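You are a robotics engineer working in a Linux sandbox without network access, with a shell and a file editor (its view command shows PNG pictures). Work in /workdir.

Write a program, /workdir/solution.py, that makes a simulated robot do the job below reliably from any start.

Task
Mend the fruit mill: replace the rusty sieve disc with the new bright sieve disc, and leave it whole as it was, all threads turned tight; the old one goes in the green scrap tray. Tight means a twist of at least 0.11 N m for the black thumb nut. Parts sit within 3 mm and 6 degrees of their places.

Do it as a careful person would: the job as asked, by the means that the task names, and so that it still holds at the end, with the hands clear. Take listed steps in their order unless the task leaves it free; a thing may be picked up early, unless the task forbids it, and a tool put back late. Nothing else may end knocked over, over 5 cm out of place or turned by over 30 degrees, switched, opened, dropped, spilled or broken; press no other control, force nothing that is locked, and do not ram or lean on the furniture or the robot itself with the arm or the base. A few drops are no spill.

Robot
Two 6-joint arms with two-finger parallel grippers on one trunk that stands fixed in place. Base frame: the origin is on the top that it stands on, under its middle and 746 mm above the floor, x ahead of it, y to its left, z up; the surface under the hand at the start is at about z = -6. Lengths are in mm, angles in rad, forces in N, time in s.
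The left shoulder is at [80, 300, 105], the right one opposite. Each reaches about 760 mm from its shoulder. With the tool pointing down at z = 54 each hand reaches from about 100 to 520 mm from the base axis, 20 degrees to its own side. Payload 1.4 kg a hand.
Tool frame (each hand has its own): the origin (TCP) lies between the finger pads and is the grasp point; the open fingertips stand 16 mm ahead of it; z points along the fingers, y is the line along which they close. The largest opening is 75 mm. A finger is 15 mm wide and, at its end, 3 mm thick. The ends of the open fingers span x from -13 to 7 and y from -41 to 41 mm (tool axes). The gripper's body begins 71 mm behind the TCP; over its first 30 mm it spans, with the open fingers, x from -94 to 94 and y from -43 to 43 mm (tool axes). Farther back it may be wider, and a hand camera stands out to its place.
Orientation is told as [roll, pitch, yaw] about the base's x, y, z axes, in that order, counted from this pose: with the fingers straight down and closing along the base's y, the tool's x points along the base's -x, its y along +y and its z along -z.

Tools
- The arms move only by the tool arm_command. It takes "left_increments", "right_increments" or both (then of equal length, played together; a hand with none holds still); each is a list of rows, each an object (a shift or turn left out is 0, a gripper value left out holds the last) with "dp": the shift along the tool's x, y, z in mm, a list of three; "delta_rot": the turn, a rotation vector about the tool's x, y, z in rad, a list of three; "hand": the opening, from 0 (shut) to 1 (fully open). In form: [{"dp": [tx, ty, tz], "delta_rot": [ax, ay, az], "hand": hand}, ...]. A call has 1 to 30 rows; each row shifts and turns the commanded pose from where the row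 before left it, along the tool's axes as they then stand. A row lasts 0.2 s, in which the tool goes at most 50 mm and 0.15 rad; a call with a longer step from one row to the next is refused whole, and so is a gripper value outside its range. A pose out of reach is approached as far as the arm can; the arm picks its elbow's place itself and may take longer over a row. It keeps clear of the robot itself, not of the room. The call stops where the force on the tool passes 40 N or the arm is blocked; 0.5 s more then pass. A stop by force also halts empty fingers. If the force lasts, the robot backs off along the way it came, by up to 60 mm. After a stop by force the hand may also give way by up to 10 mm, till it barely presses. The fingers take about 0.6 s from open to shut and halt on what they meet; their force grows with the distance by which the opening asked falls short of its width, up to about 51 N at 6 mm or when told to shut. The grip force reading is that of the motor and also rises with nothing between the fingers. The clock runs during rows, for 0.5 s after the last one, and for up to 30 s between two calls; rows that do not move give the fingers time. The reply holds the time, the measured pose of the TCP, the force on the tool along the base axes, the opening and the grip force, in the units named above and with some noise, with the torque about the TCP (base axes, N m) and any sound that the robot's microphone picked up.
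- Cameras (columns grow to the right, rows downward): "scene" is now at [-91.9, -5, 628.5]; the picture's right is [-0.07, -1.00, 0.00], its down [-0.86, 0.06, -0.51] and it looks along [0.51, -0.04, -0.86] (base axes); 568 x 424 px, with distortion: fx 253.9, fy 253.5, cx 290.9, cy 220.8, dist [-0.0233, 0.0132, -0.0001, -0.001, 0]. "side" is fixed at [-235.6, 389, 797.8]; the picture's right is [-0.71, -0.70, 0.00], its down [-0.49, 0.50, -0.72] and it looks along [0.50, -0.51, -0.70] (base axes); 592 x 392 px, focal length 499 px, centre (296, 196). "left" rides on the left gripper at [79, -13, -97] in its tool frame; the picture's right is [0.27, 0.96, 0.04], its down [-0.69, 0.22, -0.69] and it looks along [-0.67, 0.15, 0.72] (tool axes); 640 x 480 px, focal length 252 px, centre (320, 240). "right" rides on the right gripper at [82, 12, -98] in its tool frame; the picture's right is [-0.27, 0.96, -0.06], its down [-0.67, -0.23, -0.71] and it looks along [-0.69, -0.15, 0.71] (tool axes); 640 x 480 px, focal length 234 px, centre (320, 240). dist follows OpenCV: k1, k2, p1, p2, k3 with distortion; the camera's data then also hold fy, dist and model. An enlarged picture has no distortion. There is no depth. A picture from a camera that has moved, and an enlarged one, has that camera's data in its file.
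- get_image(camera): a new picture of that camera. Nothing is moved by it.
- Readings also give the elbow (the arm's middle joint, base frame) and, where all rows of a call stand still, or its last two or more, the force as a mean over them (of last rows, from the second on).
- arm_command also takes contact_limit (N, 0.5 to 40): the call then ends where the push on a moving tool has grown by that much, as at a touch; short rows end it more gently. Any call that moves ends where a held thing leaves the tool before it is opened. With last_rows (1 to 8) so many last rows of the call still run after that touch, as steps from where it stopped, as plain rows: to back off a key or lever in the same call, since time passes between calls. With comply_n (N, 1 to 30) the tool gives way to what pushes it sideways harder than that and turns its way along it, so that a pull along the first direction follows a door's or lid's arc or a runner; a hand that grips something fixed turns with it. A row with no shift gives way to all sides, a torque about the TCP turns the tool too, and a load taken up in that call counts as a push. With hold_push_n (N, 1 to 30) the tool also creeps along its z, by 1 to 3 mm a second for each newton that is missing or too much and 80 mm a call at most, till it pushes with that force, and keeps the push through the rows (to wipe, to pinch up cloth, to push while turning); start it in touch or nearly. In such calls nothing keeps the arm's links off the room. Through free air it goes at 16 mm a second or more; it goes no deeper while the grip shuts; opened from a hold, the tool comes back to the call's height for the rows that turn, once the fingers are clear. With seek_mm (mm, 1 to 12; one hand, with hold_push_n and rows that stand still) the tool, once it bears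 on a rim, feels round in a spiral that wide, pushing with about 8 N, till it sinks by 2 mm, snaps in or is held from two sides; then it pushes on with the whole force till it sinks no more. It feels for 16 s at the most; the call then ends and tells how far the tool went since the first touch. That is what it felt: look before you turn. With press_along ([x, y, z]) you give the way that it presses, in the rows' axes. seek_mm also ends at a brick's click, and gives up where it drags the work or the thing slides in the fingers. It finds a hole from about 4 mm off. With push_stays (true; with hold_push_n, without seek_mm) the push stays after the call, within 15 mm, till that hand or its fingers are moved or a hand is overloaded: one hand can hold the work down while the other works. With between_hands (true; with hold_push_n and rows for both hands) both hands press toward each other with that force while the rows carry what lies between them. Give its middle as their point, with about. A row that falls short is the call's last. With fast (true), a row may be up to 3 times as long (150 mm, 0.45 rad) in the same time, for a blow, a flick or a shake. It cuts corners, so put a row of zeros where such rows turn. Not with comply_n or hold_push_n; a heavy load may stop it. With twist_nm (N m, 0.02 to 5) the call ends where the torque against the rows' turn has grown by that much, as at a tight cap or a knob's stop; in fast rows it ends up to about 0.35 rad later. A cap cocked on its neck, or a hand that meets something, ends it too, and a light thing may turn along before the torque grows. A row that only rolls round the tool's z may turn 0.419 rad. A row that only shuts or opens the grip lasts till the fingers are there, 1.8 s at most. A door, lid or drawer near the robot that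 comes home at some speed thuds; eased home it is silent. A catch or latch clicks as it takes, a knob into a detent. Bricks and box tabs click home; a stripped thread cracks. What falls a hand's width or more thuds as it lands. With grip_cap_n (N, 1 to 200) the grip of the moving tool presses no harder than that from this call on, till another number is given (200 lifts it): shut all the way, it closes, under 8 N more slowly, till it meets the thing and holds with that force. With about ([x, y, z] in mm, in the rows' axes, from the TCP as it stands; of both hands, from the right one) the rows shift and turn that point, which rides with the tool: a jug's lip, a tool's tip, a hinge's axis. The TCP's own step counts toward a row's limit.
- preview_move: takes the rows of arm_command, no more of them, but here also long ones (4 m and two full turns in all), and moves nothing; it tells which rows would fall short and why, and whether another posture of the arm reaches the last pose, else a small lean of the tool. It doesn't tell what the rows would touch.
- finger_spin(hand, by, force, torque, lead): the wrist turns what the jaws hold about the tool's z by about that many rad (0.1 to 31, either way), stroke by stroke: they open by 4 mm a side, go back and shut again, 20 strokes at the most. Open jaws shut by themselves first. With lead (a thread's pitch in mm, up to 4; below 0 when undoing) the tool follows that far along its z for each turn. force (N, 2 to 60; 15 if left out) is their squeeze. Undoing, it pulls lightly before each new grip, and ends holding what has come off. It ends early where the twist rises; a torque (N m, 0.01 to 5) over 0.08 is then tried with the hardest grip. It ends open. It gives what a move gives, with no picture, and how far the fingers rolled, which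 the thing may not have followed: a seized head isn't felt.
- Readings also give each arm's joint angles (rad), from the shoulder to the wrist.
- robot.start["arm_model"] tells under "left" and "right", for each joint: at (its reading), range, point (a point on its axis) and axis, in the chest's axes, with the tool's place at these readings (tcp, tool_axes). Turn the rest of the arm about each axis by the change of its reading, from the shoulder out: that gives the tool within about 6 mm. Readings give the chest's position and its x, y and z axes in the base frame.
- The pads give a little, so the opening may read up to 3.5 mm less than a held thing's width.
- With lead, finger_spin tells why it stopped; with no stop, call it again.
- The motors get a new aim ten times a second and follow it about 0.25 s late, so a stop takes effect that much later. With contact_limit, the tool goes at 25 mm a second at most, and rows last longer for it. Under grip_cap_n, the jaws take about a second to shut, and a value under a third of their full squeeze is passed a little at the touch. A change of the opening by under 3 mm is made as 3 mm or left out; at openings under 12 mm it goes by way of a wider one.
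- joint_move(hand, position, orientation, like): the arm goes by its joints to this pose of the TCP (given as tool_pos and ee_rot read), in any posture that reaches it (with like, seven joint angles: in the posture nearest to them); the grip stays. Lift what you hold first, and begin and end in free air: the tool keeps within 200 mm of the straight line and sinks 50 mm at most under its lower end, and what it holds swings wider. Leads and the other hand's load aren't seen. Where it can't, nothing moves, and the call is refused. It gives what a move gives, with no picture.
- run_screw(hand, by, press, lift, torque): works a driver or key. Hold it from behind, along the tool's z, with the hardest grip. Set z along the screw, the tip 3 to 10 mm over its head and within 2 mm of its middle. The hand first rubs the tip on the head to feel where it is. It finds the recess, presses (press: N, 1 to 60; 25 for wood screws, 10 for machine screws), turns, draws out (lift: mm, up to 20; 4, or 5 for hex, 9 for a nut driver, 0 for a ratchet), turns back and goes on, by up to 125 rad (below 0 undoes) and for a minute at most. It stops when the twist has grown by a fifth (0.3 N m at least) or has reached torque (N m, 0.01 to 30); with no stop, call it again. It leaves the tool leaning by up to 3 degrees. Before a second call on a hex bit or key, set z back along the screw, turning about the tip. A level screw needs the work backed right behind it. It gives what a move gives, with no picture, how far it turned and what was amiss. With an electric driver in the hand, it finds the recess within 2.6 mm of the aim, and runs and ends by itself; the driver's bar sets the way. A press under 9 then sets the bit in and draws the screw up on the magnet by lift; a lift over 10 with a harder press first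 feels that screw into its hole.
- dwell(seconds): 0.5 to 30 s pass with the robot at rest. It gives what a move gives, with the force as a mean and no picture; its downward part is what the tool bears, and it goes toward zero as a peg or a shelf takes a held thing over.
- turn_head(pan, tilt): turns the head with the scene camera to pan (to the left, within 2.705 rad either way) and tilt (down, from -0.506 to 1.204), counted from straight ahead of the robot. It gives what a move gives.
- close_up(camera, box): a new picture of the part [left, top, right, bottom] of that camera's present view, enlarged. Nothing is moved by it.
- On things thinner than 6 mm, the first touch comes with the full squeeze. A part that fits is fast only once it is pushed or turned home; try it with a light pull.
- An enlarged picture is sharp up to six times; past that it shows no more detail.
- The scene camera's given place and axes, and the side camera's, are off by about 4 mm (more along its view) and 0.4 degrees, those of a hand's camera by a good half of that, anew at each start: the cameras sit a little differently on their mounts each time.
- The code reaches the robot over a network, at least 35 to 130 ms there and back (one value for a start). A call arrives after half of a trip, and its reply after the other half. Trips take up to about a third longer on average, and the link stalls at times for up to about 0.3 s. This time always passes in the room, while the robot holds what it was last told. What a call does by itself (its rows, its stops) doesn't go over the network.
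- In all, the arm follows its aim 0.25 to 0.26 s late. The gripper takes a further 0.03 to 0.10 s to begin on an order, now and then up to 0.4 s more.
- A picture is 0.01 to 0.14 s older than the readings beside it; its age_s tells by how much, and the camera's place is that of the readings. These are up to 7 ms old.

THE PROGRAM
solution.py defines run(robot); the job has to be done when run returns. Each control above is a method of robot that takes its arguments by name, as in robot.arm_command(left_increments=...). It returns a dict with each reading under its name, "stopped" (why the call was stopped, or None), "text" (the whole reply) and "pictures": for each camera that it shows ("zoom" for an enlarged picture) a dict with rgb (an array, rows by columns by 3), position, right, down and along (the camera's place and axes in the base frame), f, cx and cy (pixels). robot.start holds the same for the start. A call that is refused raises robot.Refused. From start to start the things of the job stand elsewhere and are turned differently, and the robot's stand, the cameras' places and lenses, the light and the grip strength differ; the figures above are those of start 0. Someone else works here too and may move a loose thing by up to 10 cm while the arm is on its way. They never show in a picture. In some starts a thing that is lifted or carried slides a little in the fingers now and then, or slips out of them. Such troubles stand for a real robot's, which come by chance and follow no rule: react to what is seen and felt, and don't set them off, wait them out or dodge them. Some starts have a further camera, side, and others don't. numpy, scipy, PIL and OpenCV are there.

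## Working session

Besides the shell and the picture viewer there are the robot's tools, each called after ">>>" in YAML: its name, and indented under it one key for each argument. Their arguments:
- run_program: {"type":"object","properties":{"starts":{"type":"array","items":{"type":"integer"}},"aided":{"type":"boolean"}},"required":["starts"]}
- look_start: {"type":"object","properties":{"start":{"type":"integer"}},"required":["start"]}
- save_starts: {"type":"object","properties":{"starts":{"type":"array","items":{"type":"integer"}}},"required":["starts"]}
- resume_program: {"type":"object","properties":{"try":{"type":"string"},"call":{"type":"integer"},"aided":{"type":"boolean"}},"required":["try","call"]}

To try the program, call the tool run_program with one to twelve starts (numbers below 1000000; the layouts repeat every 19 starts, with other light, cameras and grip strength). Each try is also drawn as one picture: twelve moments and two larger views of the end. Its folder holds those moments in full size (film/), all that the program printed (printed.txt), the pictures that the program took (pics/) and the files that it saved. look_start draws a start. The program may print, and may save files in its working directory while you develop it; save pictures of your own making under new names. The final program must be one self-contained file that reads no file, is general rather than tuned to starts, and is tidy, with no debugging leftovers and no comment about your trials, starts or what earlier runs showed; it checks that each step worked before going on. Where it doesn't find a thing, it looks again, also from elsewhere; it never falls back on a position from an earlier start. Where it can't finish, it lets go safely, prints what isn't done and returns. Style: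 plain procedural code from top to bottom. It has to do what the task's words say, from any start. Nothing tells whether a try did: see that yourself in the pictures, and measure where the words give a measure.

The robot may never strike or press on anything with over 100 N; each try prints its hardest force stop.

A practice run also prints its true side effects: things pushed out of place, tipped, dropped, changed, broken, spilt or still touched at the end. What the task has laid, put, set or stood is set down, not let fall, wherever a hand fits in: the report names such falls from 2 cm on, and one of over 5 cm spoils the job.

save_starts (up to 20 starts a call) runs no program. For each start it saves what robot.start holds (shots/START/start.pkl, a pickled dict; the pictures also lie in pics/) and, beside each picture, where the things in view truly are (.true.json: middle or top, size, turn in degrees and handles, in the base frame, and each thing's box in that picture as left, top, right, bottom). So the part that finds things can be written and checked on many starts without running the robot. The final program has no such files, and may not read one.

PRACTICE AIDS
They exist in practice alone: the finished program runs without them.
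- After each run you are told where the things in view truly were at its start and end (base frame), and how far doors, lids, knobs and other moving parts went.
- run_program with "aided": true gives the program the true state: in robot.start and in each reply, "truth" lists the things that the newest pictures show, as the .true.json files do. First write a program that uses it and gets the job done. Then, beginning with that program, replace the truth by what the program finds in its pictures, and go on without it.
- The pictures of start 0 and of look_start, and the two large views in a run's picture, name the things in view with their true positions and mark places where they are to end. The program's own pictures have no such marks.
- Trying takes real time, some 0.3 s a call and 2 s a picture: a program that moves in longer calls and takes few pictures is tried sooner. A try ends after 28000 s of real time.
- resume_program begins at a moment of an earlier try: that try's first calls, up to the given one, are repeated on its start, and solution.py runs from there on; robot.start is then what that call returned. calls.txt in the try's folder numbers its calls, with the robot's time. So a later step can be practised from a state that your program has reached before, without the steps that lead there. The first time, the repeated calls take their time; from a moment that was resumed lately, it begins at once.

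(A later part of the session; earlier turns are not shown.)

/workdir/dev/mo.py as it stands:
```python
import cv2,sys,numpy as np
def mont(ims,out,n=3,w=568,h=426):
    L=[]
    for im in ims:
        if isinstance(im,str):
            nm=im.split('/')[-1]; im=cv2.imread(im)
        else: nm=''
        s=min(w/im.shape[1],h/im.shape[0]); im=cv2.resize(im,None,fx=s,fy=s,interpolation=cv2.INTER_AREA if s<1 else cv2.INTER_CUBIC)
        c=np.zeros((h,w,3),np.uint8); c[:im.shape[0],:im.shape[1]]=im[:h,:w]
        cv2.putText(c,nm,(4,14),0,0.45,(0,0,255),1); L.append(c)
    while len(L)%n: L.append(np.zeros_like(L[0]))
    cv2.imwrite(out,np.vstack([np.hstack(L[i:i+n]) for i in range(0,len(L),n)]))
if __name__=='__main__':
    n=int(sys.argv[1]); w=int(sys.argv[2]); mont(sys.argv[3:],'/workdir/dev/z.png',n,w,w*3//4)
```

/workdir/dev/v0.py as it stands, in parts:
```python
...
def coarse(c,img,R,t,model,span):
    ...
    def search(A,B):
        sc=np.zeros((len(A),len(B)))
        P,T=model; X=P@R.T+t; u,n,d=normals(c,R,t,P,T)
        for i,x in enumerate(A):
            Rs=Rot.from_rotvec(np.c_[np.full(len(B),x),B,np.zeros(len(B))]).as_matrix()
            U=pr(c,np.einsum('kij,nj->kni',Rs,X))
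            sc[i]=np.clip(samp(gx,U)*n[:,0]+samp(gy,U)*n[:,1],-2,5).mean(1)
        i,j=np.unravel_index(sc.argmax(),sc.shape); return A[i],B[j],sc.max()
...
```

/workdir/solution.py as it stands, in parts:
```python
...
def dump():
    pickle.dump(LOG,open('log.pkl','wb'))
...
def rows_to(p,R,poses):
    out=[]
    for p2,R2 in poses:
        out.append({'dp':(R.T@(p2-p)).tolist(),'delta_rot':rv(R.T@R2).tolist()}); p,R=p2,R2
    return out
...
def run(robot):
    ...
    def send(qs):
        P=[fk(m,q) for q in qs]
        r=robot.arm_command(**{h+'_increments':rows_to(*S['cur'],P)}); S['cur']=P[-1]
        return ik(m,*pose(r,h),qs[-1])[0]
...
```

View /workdir/dev/z.png

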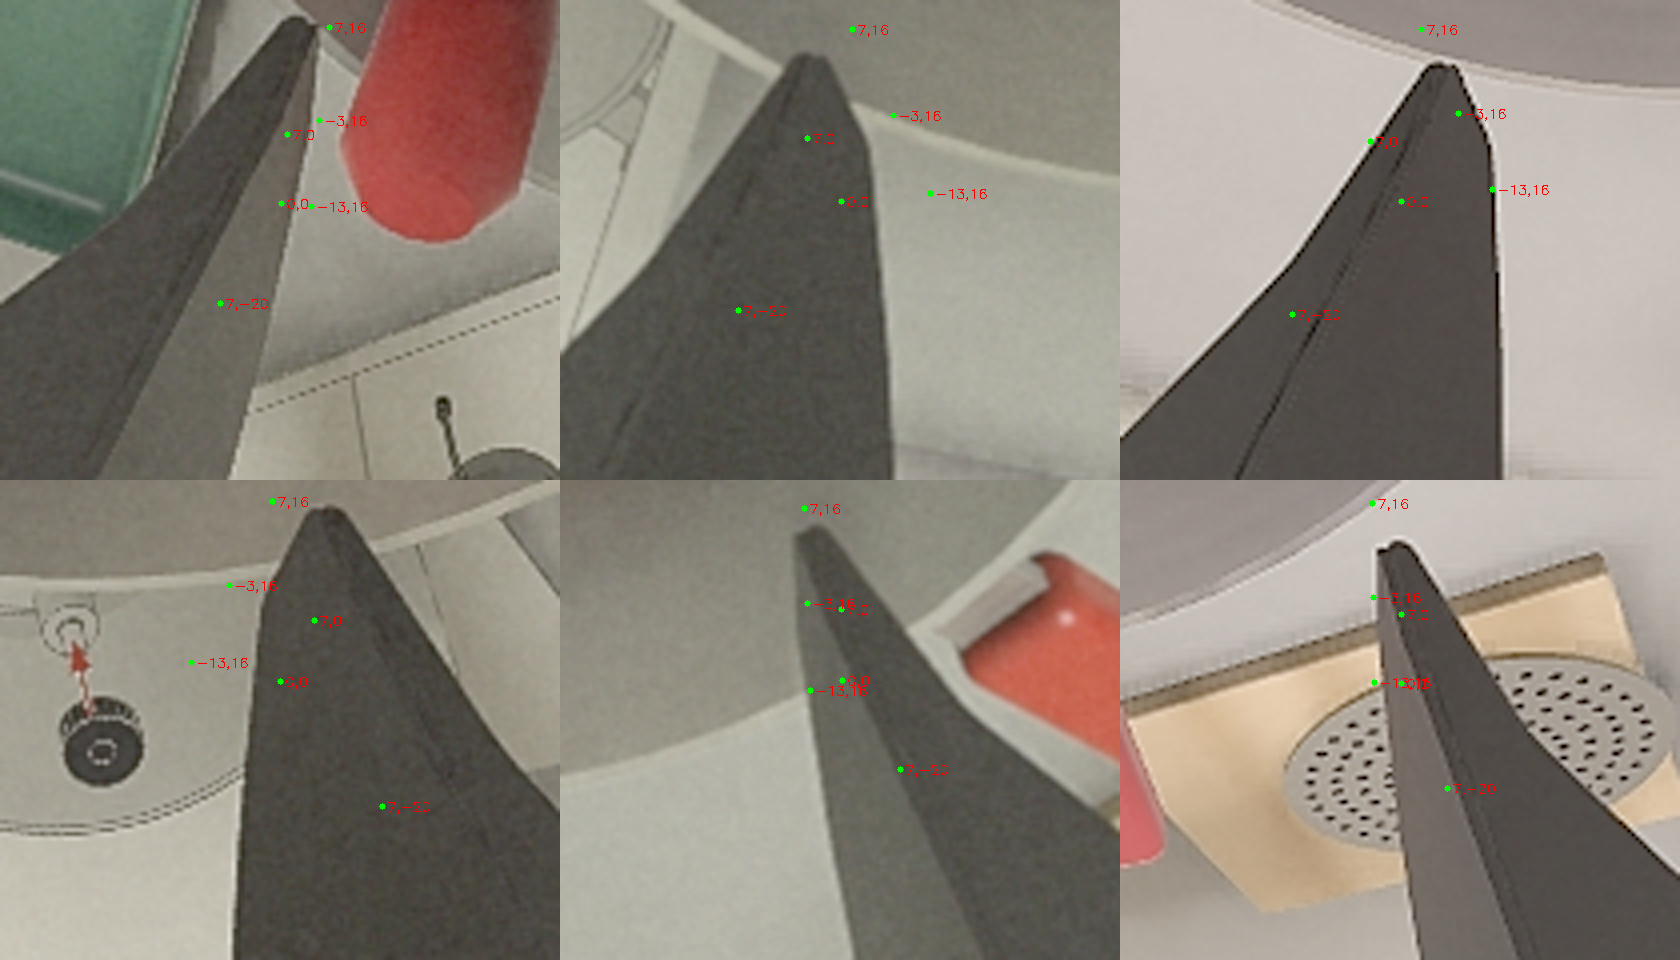

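```bash
cd /workdir; cat > dev/c1.py <<'E'
import cv2
import numpy as np
from scipy.optimize import least_squares
from scipy.spatial.transform import Rotation

UP = np.array([0.0, 0.0, 1.0])
TOOL_DOWN = np.diag([-1.0, 1.0, -1.0])
JOINTS = [0, 1, 3, 4, 5, 6]
OPENING = 75.0
STIFFNESS = np.array([80.0, 80.0, 80.0, 10.0, 10.0, 10.0])
FRICTION_LAG = np.array([7.0, 17.0, 15.0, 13.0, 10.0, 12.0]) * 1e-3
SHAKE = FRICTION_LAG * [1, 1, -1, 1, 1, 1]

RIM_HEIGHT, RIM_INNER, RIM_OUTER = 101.6, 92.7, 95.85


class Trouble(Exception):
    pass


# ---------------------------------------------------------------- geometry

def turn(vector):
    """Rotation matrix of a rotation vector."""
    return cv2.Rodrigues(np.asarray(vector, float))[0]


def turn_vector(matrix):
    return Rotation.from_matrix(matrix).as_rotvec()


def squared(matrix):
    """The rotation nearest to a matrix of rounded figures."""
    u, _, v = np.linalg.svd(matrix)
    return u @ v


def wrap(angle):
    return (angle + np.pi) % (2 * np.pi) - np.pi


def heading(vector):
    return np.arctan2(vector[1], vector[0])


def level(angle):
    return np.array([np.cos(angle), np.sin(angle), 0.0])


def apart(a, b):
    """Horizontal distance."""
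    return np.hypot(a[0] - b[0], a[1] - b[1])


def aimed(yaw, lean):
    """Tool axes with the jaws level, the camera facing yaw and the fingers leaning that way."""
    return turn(UP * yaw) @ turn([0, -lean, 0]) @ TOOL_DOWN


# ---------------------------------------------------------------- arm model

def make_arm(robot, name):
    start = robot.start
    model = start["arm_model"][name]
    chest = np.array(start["chest position"])
    axes = np.array(model["axis"])[JOINTS]
    arm = dict(robot=robot, name=name,
               at=np.array(model["at"])[JOINTS], limits=np.array(model["range"])[JOINTS],
               points=np.array(model["point"])[JOINTS] + chest, axes=axes / np.linalg.norm(axes, axis=1)[:, None],
               tcp=np.array(model["tcp"]) + chest, tool=squared(np.array(model["tool_axes"]).T),
               offsets=np.zeros(6), shift=np.zeros(3), tip=np.zeros(3), bias=np.zeros(6), command=None)
    arm["base"] = arm["points"][0] * [1, 1, 0]
    arm["q"] = arm["at"].copy()
    picture = start["pictures"][name]
    arm["eye"] = arm["tool"].T @ (picture["position"] - arm["tcp"])
    arm["eye_axes"] = arm["tool"].T @ camera_axes(picture)
    note_readings(arm, start)
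    return arm


def chain(arm, q):
    """Nominal TCP, tool axes and Jacobian at the joint angles q."""
    axes, origin = np.eye(3), np.zeros(3)
    pivots, spins = [], []
    for point, axis, angle in zip(arm["points"], arm["axes"], q - arm["at"]):
        pivots.append(axes @ point + origin)
        spins.append(axes @ axis)
        axes = axes @ turn(axis * angle)
        origin = pivots[-1] - axes @ point
    tcp = axes @ arm["tcp"] + origin
    spins = np.array(spins)
    return tcp, axes @ arm["tool"], np.vstack([np.cross(spins, tcp - np.array(pivots)).T, spins.T])


def chain_angles(arm, position, axes, q):
    """Joint angles near q that give the nominal pose, or None."""
    weights = np.array([1, 1, 1, 200, 200, 200.0])
    for _ in range(40):
        tcp, tool, jacobian = chain(arm, q)
        error = np.r_[position - tcp, turn_vector(axes @ tool.T)] * weights
        if np.abs(error).max() < 0.01:
            return q
        jacobian = jacobian * weights[:, None]
        step = np.linalg.solve(jacobian.T @ jacobian + 25 * np.eye(6), jacobian.T @ error)
        q = q + step * min(1.0, 0.4 / np.abs(step).max())
    return None


def tool_pose(arm, q=None):
    """Where the fingers truly are at these joint readings."""
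    tcp, axes, _ = chain(arm, (arm["q"] if q is None else q) + arm["offsets"])
    return tcp + axes @ (arm["shift"] + arm["tip"]), axes


def angles_for(arm, position, axes, near=None, margin=0.03):
    """Joint readings that truly put the fingers at this pose, or None if it is out of reach."""
    if near is None:
        near = arm["at"].copy()
        near[0] += arm["axes"][0][2] * heading(position - arm["base"])
    q = chain_angles(arm, position - axes @ (arm["shift"] + arm["tip"]), axes, near + arm["offsets"])
    if q is None:
        return None
    q = q - arm["offsets"]
    inside = np.all(q > arm["limits"][:, 0] + margin) and np.all(q < arm["limits"][:, 1] - margin)
    return q if inside else None


def note_readings(arm, reply):
    name = arm["name"]
    axes = Rotation.from_euler("xyz", reply[name + "_ee_rot"]).as_matrix() @ TOOL_DOWN
    coarse = np.array(reply[name + "_joint angles"])[JOINTS]
    fine = chain_angles(arm, np.array(reply[name + "_tool_pos"]), axes, coarse)
    arm["q"] = coarse if fine is None else fine
    arm["width"] = reply[name + "_gripper_width"]
    arm["reply"] = reply


# ---------------------------------------------------------------- pictures

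def camera_axes(picture):
    return squared(np.array([picture["right"], picture["down"], picture["along"]]).T)


def make_view(picture, arm=None):
    """A picture with its pinhole camera; a hand camera is placed by the arm's calibration."""
    view = dict(rgb=picture["rgb"], f=picture["f"], centre=np.array([picture["cx"], picture["cy"]]),
                position=np.array(picture["position"], float), axes=camera_axes(picture))
    if "dist" in picture:
        lens = np.array([[picture["f"], 0, picture["cx"] - 0.5], [0, picture["fy"], picture["cy"] - 0.5], [0, 0, 1]])
        pinhole = lens.copy()
        pinhole[1, 1] = picture["f"]
        view["rgb"] = cv2.undistort(picture["rgb"], lens, np.array(picture["dist"]), None, pinhole)
    view["image"] = cv2.GaussianBlur(view["rgb"].astype(np.float32), (0, 0), 0.8)
    if arm is not None:
        axes = view["axes"] @ arm["eye_axes"].T
        q = chain_angles(arm, view["position"] - axes @ arm["eye"], axes, arm["q"])
        view["q"] = arm["q"] if q is None else q
        view["position"], view["axes"] = eye_pose(arm, view["q"])
    return view


def eye_pose(arm, q):
    tcp, axes, _ = chain(arm, q + arm["offsets"])
    return tcp + axes @ (arm["eye"] + arm["shift"]), axes @ arm["eye_axes"]


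def project(view, points):
    local = (points - view["position"]) @ view["axes"]
    return view["centre"] + view["f"] * local[..., :2] / np.maximum(local[..., 2:], 1.0)


def sight_line(view, pixels):
    flat = (np.asarray(pixels, float) - view["centre"]) / view["f"]
    lines = np.concatenate([flat, np.ones(flat.shape[:-1] + (1,))], -1) @ view["axes"].T
    return lines / np.linalg.norm(lines, axis=-1, keepdims=True)


def on_plane(view, pixels, height):
    lines = sight_line(view, pixels)
    return view["position"] + lines * (height - view["position"][2]) / lines[..., 2:]


def sample(image, pixels):
    maps = (pixels - 0.5).astype(np.float32)
    return cv2.remap(image, maps, None, cv2.INTER_LINEAR, borderMode=cv2.BORDER_REPLICATE)


def in_picture(view, pixels, border=3):
    height, width = view["image"].shape[:2]
    return np.all((pixels > border) & (pixels < [width - border, height - border]), -1)


# An outline is an array of rows [point, tangent, polarity]. Polarity is +1 where the picture gets
# brighter to the right of the tangent (outward, for a ring seen from above), -1 darker, 0 unknown.

def ring(radius, height, polarity=0, count=120):
    angles = np.arange(count) * 2 * np.pi / count
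    cos, sin, one = np.cos(angles), np.sin(angles), np.ones(count)
    return np.c_[radius * cos, radius * sin, height * one, -sin, cos, 0 * one, polarity * one]


def polyline(corners, polarity=0, spacing=2.0):
    rows = []
    for a, b in zip(np.array(corners[:-1], float), np.array(corners[1:], float)):
        length = np.linalg.norm(b - a)
        count = max(2, int(round(length / spacing)))
        rows += [np.r_[a + (b - a) * (k + 0.5) / count, (b - a) / length, polarity] for k in range(count)]
    return np.array(rows)


def drawn(view, outline, position, axes):
    """Pixels of an outline at a pose, and its normals in the picture."""
    points = outline[:, :3] @ axes.T + position
    pixels = project(view, points)
    along = project(view, points + 0.1 * outline[:, 3:6] @ axes.T) - pixels
    along /= np.maximum(np.linalg.norm(along, axis=1, keepdims=True), 1e-9)
    return pixels, np.c_[-along[:, 1], along[:, 0]]


def find_edges(view, outline, position, axes, reach):
    """The best edge within reach pixels of each outline point: pixel, normal and whether there is one."""
    pixels, normals = drawn(view, outline, position, axes)
    steps = np.arange(-reach - 1, reach + 1.01, 0.5)
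    across = pixels[:, None] + normals[:, None] * steps[None, :, None]
    along = np.c_[normals[:, 1], -normals[:, 0]][:, None]
    profile = sum(sample(view["image"], across + k * along) for k in (-2, -1, 0, 1, 2)) / 5
    slope = profile[:, 2:] - profile[:, :-2]
    polarity = outline[:, 6:]
    strength = np.where(polarity == 0, np.linalg.norm(slope, axis=2), np.maximum(polarity * slope.sum(2) / 1.7, 0))
    steps = steps[1:-1]
    best = np.argmax((strength * np.exp(-0.5 * (steps / reach) ** 2))[:, 1:-1], 1) + 1
    before, peak, after = (strength[np.arange(len(best)), best + k] for k in (-1, 0, 1))
    offset = steps[best] + 0.25 * np.clip((before - after) / np.minimum(before - 2 * peak + after, -1e-6), -1, 1)
    found = in_picture(view, pixels) & (peak > 2.5) & (peak >= before) & (peak >= after)
    return pixels + normals * offset[:, None], normals, found


def fit_outline(views, outline, position, axes, reaches, slack):
    """Move an outline onto the edges in the views. slack is how far each of the pose's six
    figures (mm and rad, in the thing's own axes) may be off. Gives the pose and the matched points."""
    slack = np.array(slack, float)
    change = np.zeros(6)

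    def posed(x):
        return position + axes @ (x[:3] * slack[:3]), axes @ turn(x[3:] * slack[3:])

    def misses(x):
        at, turned = posed(x)
        return np.concatenate([((project(view, points @ turned.T + at) - edges) * normals).sum(1)
                               for view, points, edges, normals in matches])

    for reach in reaches:
        matches, seen = [], []
        for view in views:
            lines = outline(view, *posed(change)) if callable(outline) else outline
            edges, normals, found = find_edges(view, lines, *posed(change), reach)
            matches.append((view, lines[found, :3], edges[found], normals[found]))
            seen.append(found)
        scale = reach / 5
        for _ in range(6):
            miss = misses(change)
            slopes = np.array([misses(change + 1e-3 * unit) - miss for unit in np.eye(6)]).T * 1e3
            weights = 1 / (scale ** 2 + miss ** 2)
            normal = slopes.T @ (slopes * weights[:, None]) + 4 * np.eye(6)
            change = change - np.linalg.solve(normal, slopes.T @ (weights * miss) + 4 * change)
    matched = np.concatenate(seen)
    matched[matched] = np.abs(misses(change)) < 0.4 * reaches[-1]
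    return (*posed(change), matched)
E
cat > dev/dbg.py <<'E'
import pickle, json, glob, sys
np.set_printoptions(precision=2,suppress=True,linewidth=220)
class Fake:
    def __init__(s,start): s.start=start
def load_start(n): return pickle.load(open(f'/workdir/shots/{n}/start.pkl','rb'))
def true_of(n):
    T={}
    for f in glob.glob(f'/workdir/shots/{n}/pics/*.true.json'):
        for t in json.load(open(f))['things']: T[t['name']]=t
    return T
def overlay(view,items,s=1,gamma=1):
    im=cv2.resize(view['rgb'][:,:,::-1],None,fx=s,fy=s,interpolation=cv2.INTER_CUBIC)
    if gamma!=1: im=(255*(im/255.)**gamma).astype(np.uint8)
    for it in items:
        o,p,R=it[:3]; m=it[3] if len(it)>3 else None
        if callable(o): o=o(view,p,R)
        for k,u in enumerate(drawn(view,o,p,R)[0]):
            if abs(u).max()<5000: cv2.circle(im,(int((u[0]*s-.5)*16),int((u[1]*s-.5)*16)),14,(0,255,0) if m is None or m[k] else (255,0,255),-1,cv2.LINE_AA,4)
    return im
E
cat > dev/env.py <<'E'
import sys,glob; sys.path.insert(0,'/workdir/dev')
for _f in sorted(glob.glob('/workdir/dev/c[0-9].py'))+['/workdir/dev/dbg.py']: exec(compile(open(_f).read(),_f,'exec'))
from mo import mont
E
cat > dev/g2.py <<'E'
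exec(open('/workdir/dev/env.py').read())
V=[]
for s in range(19):
    rb=Fake(load_start(s))
    for h in('left','right'):
        a=make_arm(rb,h); v=make_view(rb.start['pictures'][h],a); V.append([v,*tool_pose(a),np.zeros(3),a['width']])
# vertices: x, y beyond the inner face, z
g=np.array([[7,7.5,-12],[5.5,3,14.5],[5,0,15],[-9,0,16],[-25,0,-5.]])
def outl(g,w):
    r=g+[0,w/2,0]; l=r*[1,-1,1]
    return np.vstack([np.vstack([polyline(c[k:k+2],1,1.0)[np.round(np.linspace(.1,.9,n)*(len(polyline(c[k:k+2],1,1.0))-1)).astype(int)] for k,n in enumerate(N)]) for c,N in((r,(14,2,8,14)),(l[::-1],(14,8,2,14)))])
def smooth(g,w):
    r=g+[0,w/2,0]; l=r*[1,-1,1]; rows=[]
    for c,N in((r,(14,2,8,14)),(l[::-1],(14,8,2,14))):
        for k,n in enumerate(N):
            d=c[k+1]-c[k]
            rows+=[np.r_[c[k]+d*(i+.5)/n,d/np.linalg.norm(d),1] for i in range(n)]
    return np.array(rows)
for it in range(5):
    O=[]
    for v in V:
        o=smooth(g,v[4])
        p,R,m=fit_outline([v[0]],o,v[1],v[2],(12,8,5,3,2),[3,3,3,.003,.003,.003]); v[3]=v[2].T@(p-v[1])
        O.append(find_edges(v[0],o,p,v[2],3))
    def f(x):
        gg=x[:15].reshape(5,3); T=x[15:].reshape(-1,3); o=smooth(gg,75); r=[]
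        for v,(e,n,ok),t in zip(V,O,T):
            m=((project(v[0],(o[:,:3]+t)@v[2].T+v[1])-e)*n).sum(1)[ok]; r.append(np.sign(m)*np.sqrt(np.log1p((m/.4)**2)))
        return np.r_[np.concatenate(r),T.ravel()/2,T.mean(0)*100,gg[2:,1]*100,(gg-g).ravel()*.5,(gg[0,2]+12)*10,(gg[4,2]+5)*10]
    x=least_squares(f,np.r_[g.ravel(),np.array([v[3] for v in V]).ravel()],max_nfev=8).x; g=x[:15].reshape(5,3)
    print(g.ravel(),x[15:].reshape(-1,3).std(0))
ims=[];fr=[]
for v in V:
    o=smooth(g,v[4]); p,R,m=fit_outline([v[0]],o,v[1],v[2],(12,8,5,3,2),[3,3,3,.003,.003,.003]); fr.append(m.mean())
    u=project(v[0],p+R@[0,0,5]).astype(int)
    ims.append(overlay(v[0],[(o,p,R,m)],3,.6)[(u[1]-55)*3:(u[1]+45)*3,(u[0]-115)*3:(u[0]+115)*3])
print(np.array(fr))
mont([ims[i] for i in(0,1,6,9,20,33)],'dev/z.png',2,690,300)
E
time python3 dev/g2.py
```

```text
[  6.28   7.13 -12.     6.24   2.55  13.37   5.18  -0.    14.78  -7.26  -0.    12.19 -21.26   0.01  -5.01] [2.33 1.51 2.2 ]
[  6.36   7.13 -12.     6.37   2.5   13.62   5.45  -0.    14.68  -5.63  -0.    13.75 -21.52   0.    -5.  ] [2.33 1.51 2.28]
[  6.37   7.12 -12.     6.35   2.49  13.75   5.61   0.    14.39  -5.2   -0.    14.05 -21.56   0.    -5.  ] [2.33 1.52 2.28]
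[  6.37   7.12 -12.     6.34   2.5   13.78   5.65   0.    14.31  -5.08  -0.    14.15 -21.59   0.    -5.  ] [2.33 1.52 2.29]
[  6.36   7.13 -12.     6.35   2.48  13.8    5.64   0.    14.3   -5.05  -0.    14.17 -21.6    0.    -5.  ] [2.33 1.52 2.29]
[1.   0.97 0.96 0.89 0.95 0.92 0.96 0.95 0.91 0.92 0.93 0.88 0.91 0.99 0.97 0.91 0.95 0.92 0.95 0.87 0.89 0.96 0.99 0.78 0.95 0.97 0.95 0.88 0.93 0.87 0.95 0.86 0.95 0.92 0.91 0.93 0.97 0.99]
real	0m10.967s
user	0m14.416s
sys	0m0.755s
```

View /workdir/dev/z.png

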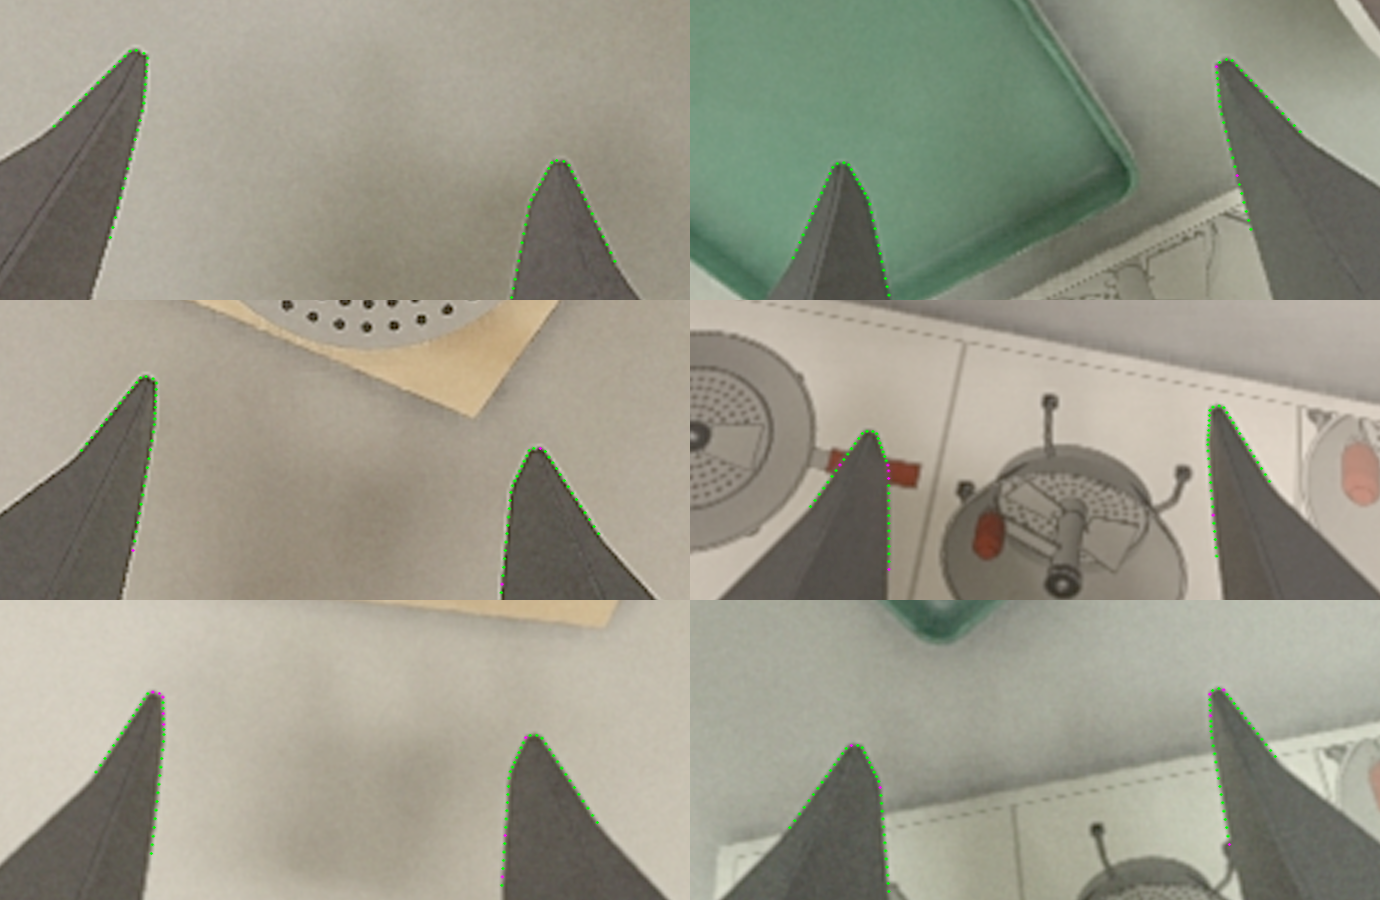

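```bash
cd /workdir; cat > dev/c2.py <<'E'


# ---------------------------------------------------------------- motion

def play(arm, commands, width=None, **options):
    """Run the arm through commanded joint angles; width is the opening asked from the first row on."""
    rows, last = [], arm["command"]
    position, axes, _ = chain(arm, last)
    for command in commands:
        command = np.clip(command, arm["limits"][:, 0] + 0.002, arm["limits"][:, 1] - 0.002)
        goal, goal_axes, _ = chain(arm, command)
        parts = int(max(np.linalg.norm(goal - position) / 40, np.linalg.norm(turn_vector(axes.T @ goal_axes)) / 0.145)) + 1
        for k in range(1, parts + 1):
            to, to_axes, _ = chain(arm, last + (command - last) * k / parts)
            rows.append({"dp": (axes.T @ (to - position)).tolist(), "delta_rot": turn_vector(axes.T @ to_axes).tolist()})
            position, axes = to, to_axes
        last = command
    if width is not None:
        rows[0]["hand"] = float(np.clip(width / OPENING, 0, 1))
    for first in range(0, len(rows), 30):
        reply = arm["robot"].arm_command(**{arm["name"] + "_increments": rows[first:first + 30]}, **options)
        note_readings(arm, reply)
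        if reply["stopped"] or "out of reach" in reply["text"]:
            arm["command"] = arm["q"].copy()
            say('STOP', reply["stopped"], [l for l in reply["text"].split('\n') if ':' not in l[:24] or 'reach' in l])
            return False
    arm["command"] = last
    return True


def jump(arm, q):
    """A move through free air that also tells exactly where the command stands."""
    position, axes, _ = chain(arm, q)
    angles = Rotation.from_matrix(axes @ TOOL_DOWN).as_euler("xyz")
    note_readings(arm, arm["robot"].joint_move(hand=arm["name"], position=position.tolist(), orientation=angles.tolist()))
    arm["command"] = q.copy()


def joint_path(arm, poses):
    path, q = [], arm["q"]
    for position, axes in poses:
        q = angles_for(arm, position, axes, q, margin=-0.02)
        if q is None:
            raise Trouble(f"the {arm['name']} hand cannot reach {np.round(position)}")
        path.append(q)
    return path


def spring_wind(arm, q, force, torque=(0, 0, 0)):
    """How far the command must lead the joints for the fingers to exert this force and torque."""
    jacobian = chain(arm, q)[2]
    return (jacobian[:3].T @ np.asarray(force, float) / 1000 + jacobian[3:].T @ np.asarray(torque, float)) / STIFFNESS


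def follow(arm, poses, force=(0, 0, 0), shake=0.0, **options):
    """Pass through true poses, one a row, leading each joint by its friction or shaking it loose."""
    path = joint_path(arm, poses)
    commands = []
    for k, (before, q) in enumerate(zip([arm["q"]] + path, path)):
        if shake:
            lead = shake * SHAKE * (-1) ** k
        else:
            lead = 0.85 * FRICTION_LAG * np.clip((q - before) / 0.001, -1, 1)
        commands.append(q + arm["bias"] + lead + spring_wind(arm, q, force))
    commands.append(commands[-1] - lead)
    return play(arm, commands[:-1] + [commands[-2], commands[-1]], **options)


def glide(arm, position, axes=None, step=10.0, start=None, **options):
    """Go in a straight line, step mm a row."""
    here, here_axes = start or tool_pose(arm)
    swing = turn_vector((here_axes if axes is None else axes) @ here_axes.T)
    count = int(max(np.linalg.norm(position - here) / step, np.linalg.norm(swing) / 0.1)) + 1
    parts = np.arange(1, count + 1) / count
    return follow(arm, [(here + (position - here) * s, turn(swing * s) @ here_axes) for s in parts], **options)


def shake_down(arm, q, force=(0, 0, 0)):
    """Shake the joints about q, ever more gently, so that friction leaves them close to it."""
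    rest = q + arm["bias"] + spring_wind(arm, q, force)
    return play(arm, [rest + SHAKE * size * (-1) ** k for k, size in enumerate(np.linspace(2.2, 0.8, 12))] + [rest])


def settle(arm, position, axes, tolerance=1.0, tries=4):
    """Come to rest at a pose in free air, and learn how far the joints hang below their command."""
    q = joint_path(arm, [(position, axes)])[0]
    for _ in range(tries):
        shake_down(arm, q)
        arm["bias"] = np.clip(arm["bias"] + 0.5 * (q - arm["q"]), -0.03, 0.03)
        miss = tool_pose(arm)[0] - position
        if np.hypot(miss[0], miss[1]) < tolerance and abs(miss[2]) < 2 * tolerance:
            break


def grip(arm, width, cap=200):
    """Set the opening, or shut with at most cap newtons, and give the opening reached."""
    play(arm, [arm["command"]], width=width, grip_cap_n=cap)
    return arm["width"]


def facing(arm, position):
    return heading(position - arm["base"])


def least_lean(arm, positions, yaw=None, lean=0.0, margin=0.06):
    """The least lean of the fingers, from lean on, with which all these places are in reach."""
    while lean < 1.0:
        if all(angles_for(arm, p, aimed(facing(arm, p) if yaw is None else yaw, lean), margin=margin) is not None
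               for p in positions):
            return lean
        lean += 0.025
    raise Trouble(f"the {arm['name']} hand cannot reach {np.round(positions[0])}")


def travel(arm, position, axes):
    """Swing by the joints to a pose; both ends must be clear above the work."""
    q = angles_for(arm, position, axes, margin=0.0)
    if q is None:
        raise Trouble(f"the {arm['name']} hand cannot reach {np.round(position)}")
    start = arm["command"]
    count = int(np.abs(q - start).max() / 0.09) + 2
    eased = 0.5 - 0.5 * np.cos(np.pi * np.arange(1, count + 1) / count)
    return play(arm, [start + (q + arm["bias"] - start) * s for s in eased])


# ---------------------------------------------------------------- seeing the mill, and calibration

FINGER = np.array([[6.4, 7.1, -12], [6.35, 2.5, 13.8], [5.6, 0, 14.3], [-5.05, 0, 14.2], [-21.6, 0, -5]])
RIM = np.vstack([ring(RIM_INNER, RIM_HEIGHT, 1), ring(RIM_OUTER, RIM_HEIGHT)])


def look(arm, points=None):
    """A picture from the hand, enlarged to the given points."""
    robot, name = arm["robot"], arm["name"]
    if points is None:
        return make_view(robot.get_image(camera=name)["pictures"][name], arm)
    whole = make_view(robot.start["pictures"][name], arm)
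    whole["position"], whole["axes"] = eye_pose(arm, arm["q"])
    return make_view(enlarged(robot, name, whole, points), arm)


def enlarged(robot, camera, whole, points):
    size = np.array(whole["image"].shape[1::-1], float)
    pixels = np.clip(project(whole, points), 0, size)
    low, high = pixels.min(0), pixels.max(0)
    half = size / 2 * np.clip(((high - low + 16) / size).max(), 1 / 6, 1)
    middle = np.clip((low + high) / 2, half, size - half)
    box = np.round(np.r_[middle - half, middle + half]).astype(int)
    return robot.close_up(camera=camera, box=box.tolist())["pictures"]["zoom"]


def around(position, radius, heights=(0,)):
    return np.vstack([ring(radius, height, count=16)[:, :3] + position for height in heights])


def likely_poses(view, outline, position, axes, span, count=4):
    """Poses at which the outline lies on strong edges, from a search over its bearing and distance."""
    shade = cv2.GaussianBlur(np.log(view["image"].mean(2) + 15), (0, 0), 2.5)
    slopes = np.dstack([cv2.Sobel(shade, cv2.CV_32F, 1, 0), cv2.Sobel(shade, cv2.CV_32F, 0, 1)]) * 12
    angles = np.arange(-span, span + 1e-6, 4.0 / view["f"])
    grid = np.stack(np.meshgrid(angles, angles, [0]), -1).reshape(-1, 3)
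    swings = Rotation.from_rotvec(grid @ view["axes"].T).as_matrix()
    middle = axes @ outline[:, :3].mean(0) + position - view["position"]
    found = []
    for farther in np.linspace(-0.65 * span, 0.65 * span, 7):
        at = position + middle * farther - view["position"]
        normals = drawn(view, outline, at + view["position"], axes)[1]
        points = np.einsum("kij,nj->kni", swings, outline[:, :3] @ axes.T + at) + view["position"]
        slope = (sample(slopes, project(view, points)) * normals).sum(2)
        scores = np.clip(np.where(outline[:, 6] == 0, np.abs(slope), slope * outline[:, 6]), -1, 3).mean(1)
        best = scores.argmax()
        found.append((scores[best], swings[best] @ at + view["position"], swings[best] @ axes))
    found.sort(key=lambda entry: -entry[0])
    return [entry[1:] for entry in found[:count]]


def fit_rim(view, foot, span):
    """The mill's foot point and axes from its rim, or None."""
    inner = RIM[:120]
    best = None
    for position, axes in likely_poses(view, inner, foot, np.eye(3), span):
        top = position + axes[:, 2] * RIM_HEIGHT
        flat = RIM - [0, 0, RIM_HEIGHT, 0, 0, 0, 0]
        top, axes, _ = fit_outline([view], flat[:120], top, axes, (12, 8, 6, 4), [20, 20, 20, 0.1, 0.1, 0])
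        top, axes, matched = fit_outline([view], flat, top, axes, (3, 2), [20, 20, 20, 0.1, 0.1, 0])
        if best is None or matched.sum() > best[0]:
            best = matched.sum(), top - axes[:, 2] * RIM_HEIGHT, axes
    view['n']=best[0]
    return best[1:] if best[0] >= 80 else None


def find_fingers(arm):
    """Measure where the fingertips stand before the hand's camera."""
    corners = FINGER + [0, arm["width"] / 2, 0]
    outline = np.vstack([polyline(corners, 1, 1.5), polyline(corners[::-1] * [1, -1, 1], 1, 1.5)])
    position, axes = tool_pose(arm)
    view = look(arm, outline[:, :3] @ axes.T + position + np.array([[[6, 6, 6]], [[-6, -6, -6]]]).reshape(2, 1, 3).repeat(len(outline) // 2 + 1, 1).reshape(-1, 3)[:len(outline)])
    position, axes = tool_pose(arm, view["q"])
    seen, _, matched = fit_outline([view], outline, position, axes, (30, 20, 12, 8, 5, 3), [4, 4, 4, 0.002, 0.002, 0.002])
    if matched.mean() < 0.6:
        return False
    arm["tip"] = arm["tip"] + axes.T @ (seen - position)
    say('fingers', arm['tip'], matched.mean())
    return True


def survey_mill(arm, foot):
    """Sight the rim from several postures: joint readings, and the rim's middle and axis in camera axes."""
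    yaw = facing(arm, foot)
    sightings = []
    for back, side, height, roll in [(70, 0, 200, 0), (10, 40, 190, 0.8), (0, 0, 185, 0), (10, -40, 190, -0.8),
                                     (0, 0, 185, 1.2), (0, 0, 230, 0), (0, 0, 185, -1.2)]:
        position = foot - level(yaw) * back + level(yaw + np.pi / 2) * side + UP * height
        try:
            lean = least_lean(arm, [position], yaw + roll, 0.15)
        except Trouble:
            continue
        if lean > 0.7:
            continue
        travel(arm, position, aimed(yaw + roll, lean))
        view = look(arm, around(foot + UP * RIM_HEIGHT, 115))
        seen = fit_rim(view, foot, 0.14)
        say('survey', arm['name'], round(lean,2), view['n'])
        if seen is not None:
            top = seen[0] + seen[1][:, 2] * RIM_HEIGHT
            sightings.append((view["q"], (top - view["position"]) @ view["axes"], seen[1][:, 2] @ view["axes"]))
    return sightings


def calibrate(arms, sightings, foot):
    """Find each arm's joint offsets and camera shift, and the mill's foot point, that explain the sightings."""
    def misses(x):
        rows = [(x[:3] - foot) / 10]
        for arm, seen, own in zip(arms, sightings, x[3:].reshape(-1, 9)):
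            arm["offsets"], arm["shift"] = own[:6], own[6:]
            rows += [own[:6] / [0.03, 0.02, 0.02, 0.06, 0.04, 0.06], own[6:] / 3]
            for q, top, axis in seen:
                position, axes = eye_pose(arm, q)
                rows += [position + axes @ top - x[:3] - UP * RIM_HEIGHT, (axes @ axis)[:2] * 250]
        return np.concatenate(rows)

    x = least_squares(misses, np.r_[foot, np.zeros(9 * len(arms))], loss="soft_l1", f_scale=2.0, x_scale="jac").x
    r = misses(x)
    say('calibrated', x[:3], [(np.degrees(a['offsets']), a['shift']) for a in arms], np.abs(r).mean().round(2), np.abs(r).max().round(2))
    return x[:3]
E
cat >> dev/dbg.py <<'E'
_OUT=[]
def say(*a):
    if not _OUT: _OUT.append(open('out.txt','w') if 'run' in globals() else sys.stdout)
    print(*a,file=_OUT[0],flush=True)
def tr(r,name):
    for t in r['truth']:
        if name in t['name']: return t
def truth(robot,*names):
    r=robot.get_image(camera='scene')
    return [(n,t['centre'],t['yaw'],t['tilt']) if t else (n,None) for n in names for t in [tr(r,n)]]
def state(arm):
    r=arm['reply'];h=arm['name']
    return f"t{r['time']} p{tool_pose(arm)[0]} lag{np.round((arm['command']-arm['q'])*1000).astype(int)} F{r[h+'_wrist_force']} T{r[h+'_ft_torque']} w{arm['width']} g{r[h+'_grip_force']}"+''.join(' |'+l for l in r['text'].split('\n') if 'sound' in l or 'heard' in l)
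def save_state(arms,**k):
    pickle.dump(([{a:b for a,b in arm.items() if a!='robot'} for arm in arms],k),open('state.pkl','wb'))
E
cat > dev/e6.py <<'E'
def park(arm):
    side=1 if arm['name']=='left' else -1
    return arm['base']+level(side*0.25)*250+UP*215, aimed(side*0.25,0.35)
def run(robot):
    arms=[make_arm(robot,h) for h in('left','right')]
    s=robot.start; n=tr(s,'nut')['centre']; z0=tr(s,'steel')['foot_top_z'][0]
    foot=np.array([n[0]+5,n[1]-5,z0+3.])
    say('true',n,z0)
    for a in arms: jump(a,angles_for(a,*park(a)))
    S=[]
    for a in arms:
        find_fingers(a); S.append(survey_mill(a,foot)); travel(a,*park(a))
    foot=calibrate(arms,S,foot)
    a=min(arms,key=lambda a:apart(a['base'],foot)); yaw=facing(a,foot)
    lean=least_lean(a,[foot+UP*160],yaw,0.2); say('lean',lean)
    def pose(y,z): R=aimed(y,lean); return foot+UP*z-R@[0,0,9],R
    p,R=pose(yaw,160); grip(a,46); travel(a,p+UP*15,aimed(yaw,lean+.1)); glide(a,p,R); settle(a,p,R)
    v=look(a,around(foot+UP*RIM_HEIGHT,100)); f,ax=fit_rim(v,foot,.03); say('rim',f+ax[:,2]*126-UP*126-foot,ax[:,2]); foot=f+ax[:,2]*126-UP*126
    for k in range(14):
        z=121+k*1.0*pitch/2 if k else 121
        if k==0:
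            follow(a,[pose(yaw+d,150) for d in np.linspace(0,-1.2,10)]); glide(a,*pose(yaw-1.2,z),step=5)
        else:
            follow(a,[pose(yaw+d,z) for d in np.linspace(1.2,-1.2,19)[1:]])
        settle(a,*pose(yaw-1.2,z),1.5,2); say(k,'at',state(a))
        grip(a,0,25); say('  shut',state(a))
        pitch=2*2.4/np.pi
        follow(a,[pose(yaw+d,z+(d+1.2)/np.pi) for d in np.linspace(-1.2,1.2,19)[1:]]); say('  turned',state(a))
        follow(a,[pose(yaw+1.2,z+.8)]*2,force=UP*4); say('  pulled',state(a), truth(robot,'nut','steel','crank'))
        if tool_pose(a)[0][2]-pose(yaw+1.2,z+.8)[0][2]>5: break
        follow(a,[pose(yaw+1.2,z+.8)]*2)
        grip(a,46)
    look(a); save_state(arms,foot=foot,lean=lean)
E
cat dev/c1.py dev/c2.py dev/dbg.py dev/e6.py > solution.py
```

```text
(no output)
```

>>> run_program:
  starts: [1]
  aided: true

```text
start 1: the program ran to its end; ended at 345 s after 154 calls; force stops 0; side effects: none; picture: runs/009_start1/film.png
truly, at the start (base frame, mm): steel fruit mill middle [261.0, 45.0, 59.0], turned -116.0 degrees; bright sieve disc middle [304.0, 334.0, 14.0], turned 88.0 degrees; paddle crank middle [237.0, -5.0, 84.0], turned -116.0 degrees; black thumb nut middle [243.0, 7.0, 117.0], turned -116.0 degrees; rusty sieve disc middle [243.0, 7.0, 39.0], turned -116.0 degrees; scrap top [419.0, -267.0, 0.0], turned -73.0 degrees; green scrap tray middle [419.0, -267.0, 7.0], turned -73.0 degrees; sieve board middle [325.0, 330.0, 0.0], turned -102.0 degrees; fruit mill leaflet middle [636.0, -262.0, 128.0], turned -82.0 degrees
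truly, at the end (base frame, mm): steel fruit mill middle [260.0, 44.0, 59.0], turned -115.0 degrees; bright sieve disc middle [304.0, 334.0, 14.0], turned 88.0 degrees; paddle crank middle [237.0, -6.0, 84.0], turned -115.0 degrees; black thumb nut middle [242.0, 5.0, 123.0], turned -3.0 degrees; rusty sieve disc middle [242.0, 5.0, 39.0], turned -115.0 degrees; scrap top [419.0, -267.0, 0.0], turned -73.0 degrees; green scrap tray middle [419.0, -267.0, 7.0], turned -73.0 degrees; sieve board middle [325.0, 330.0, 0.0], turned -102.0 degrees; fruit mill leaflet middle [636.0, -262.0, 128.0], turned -82.0 degrees
```

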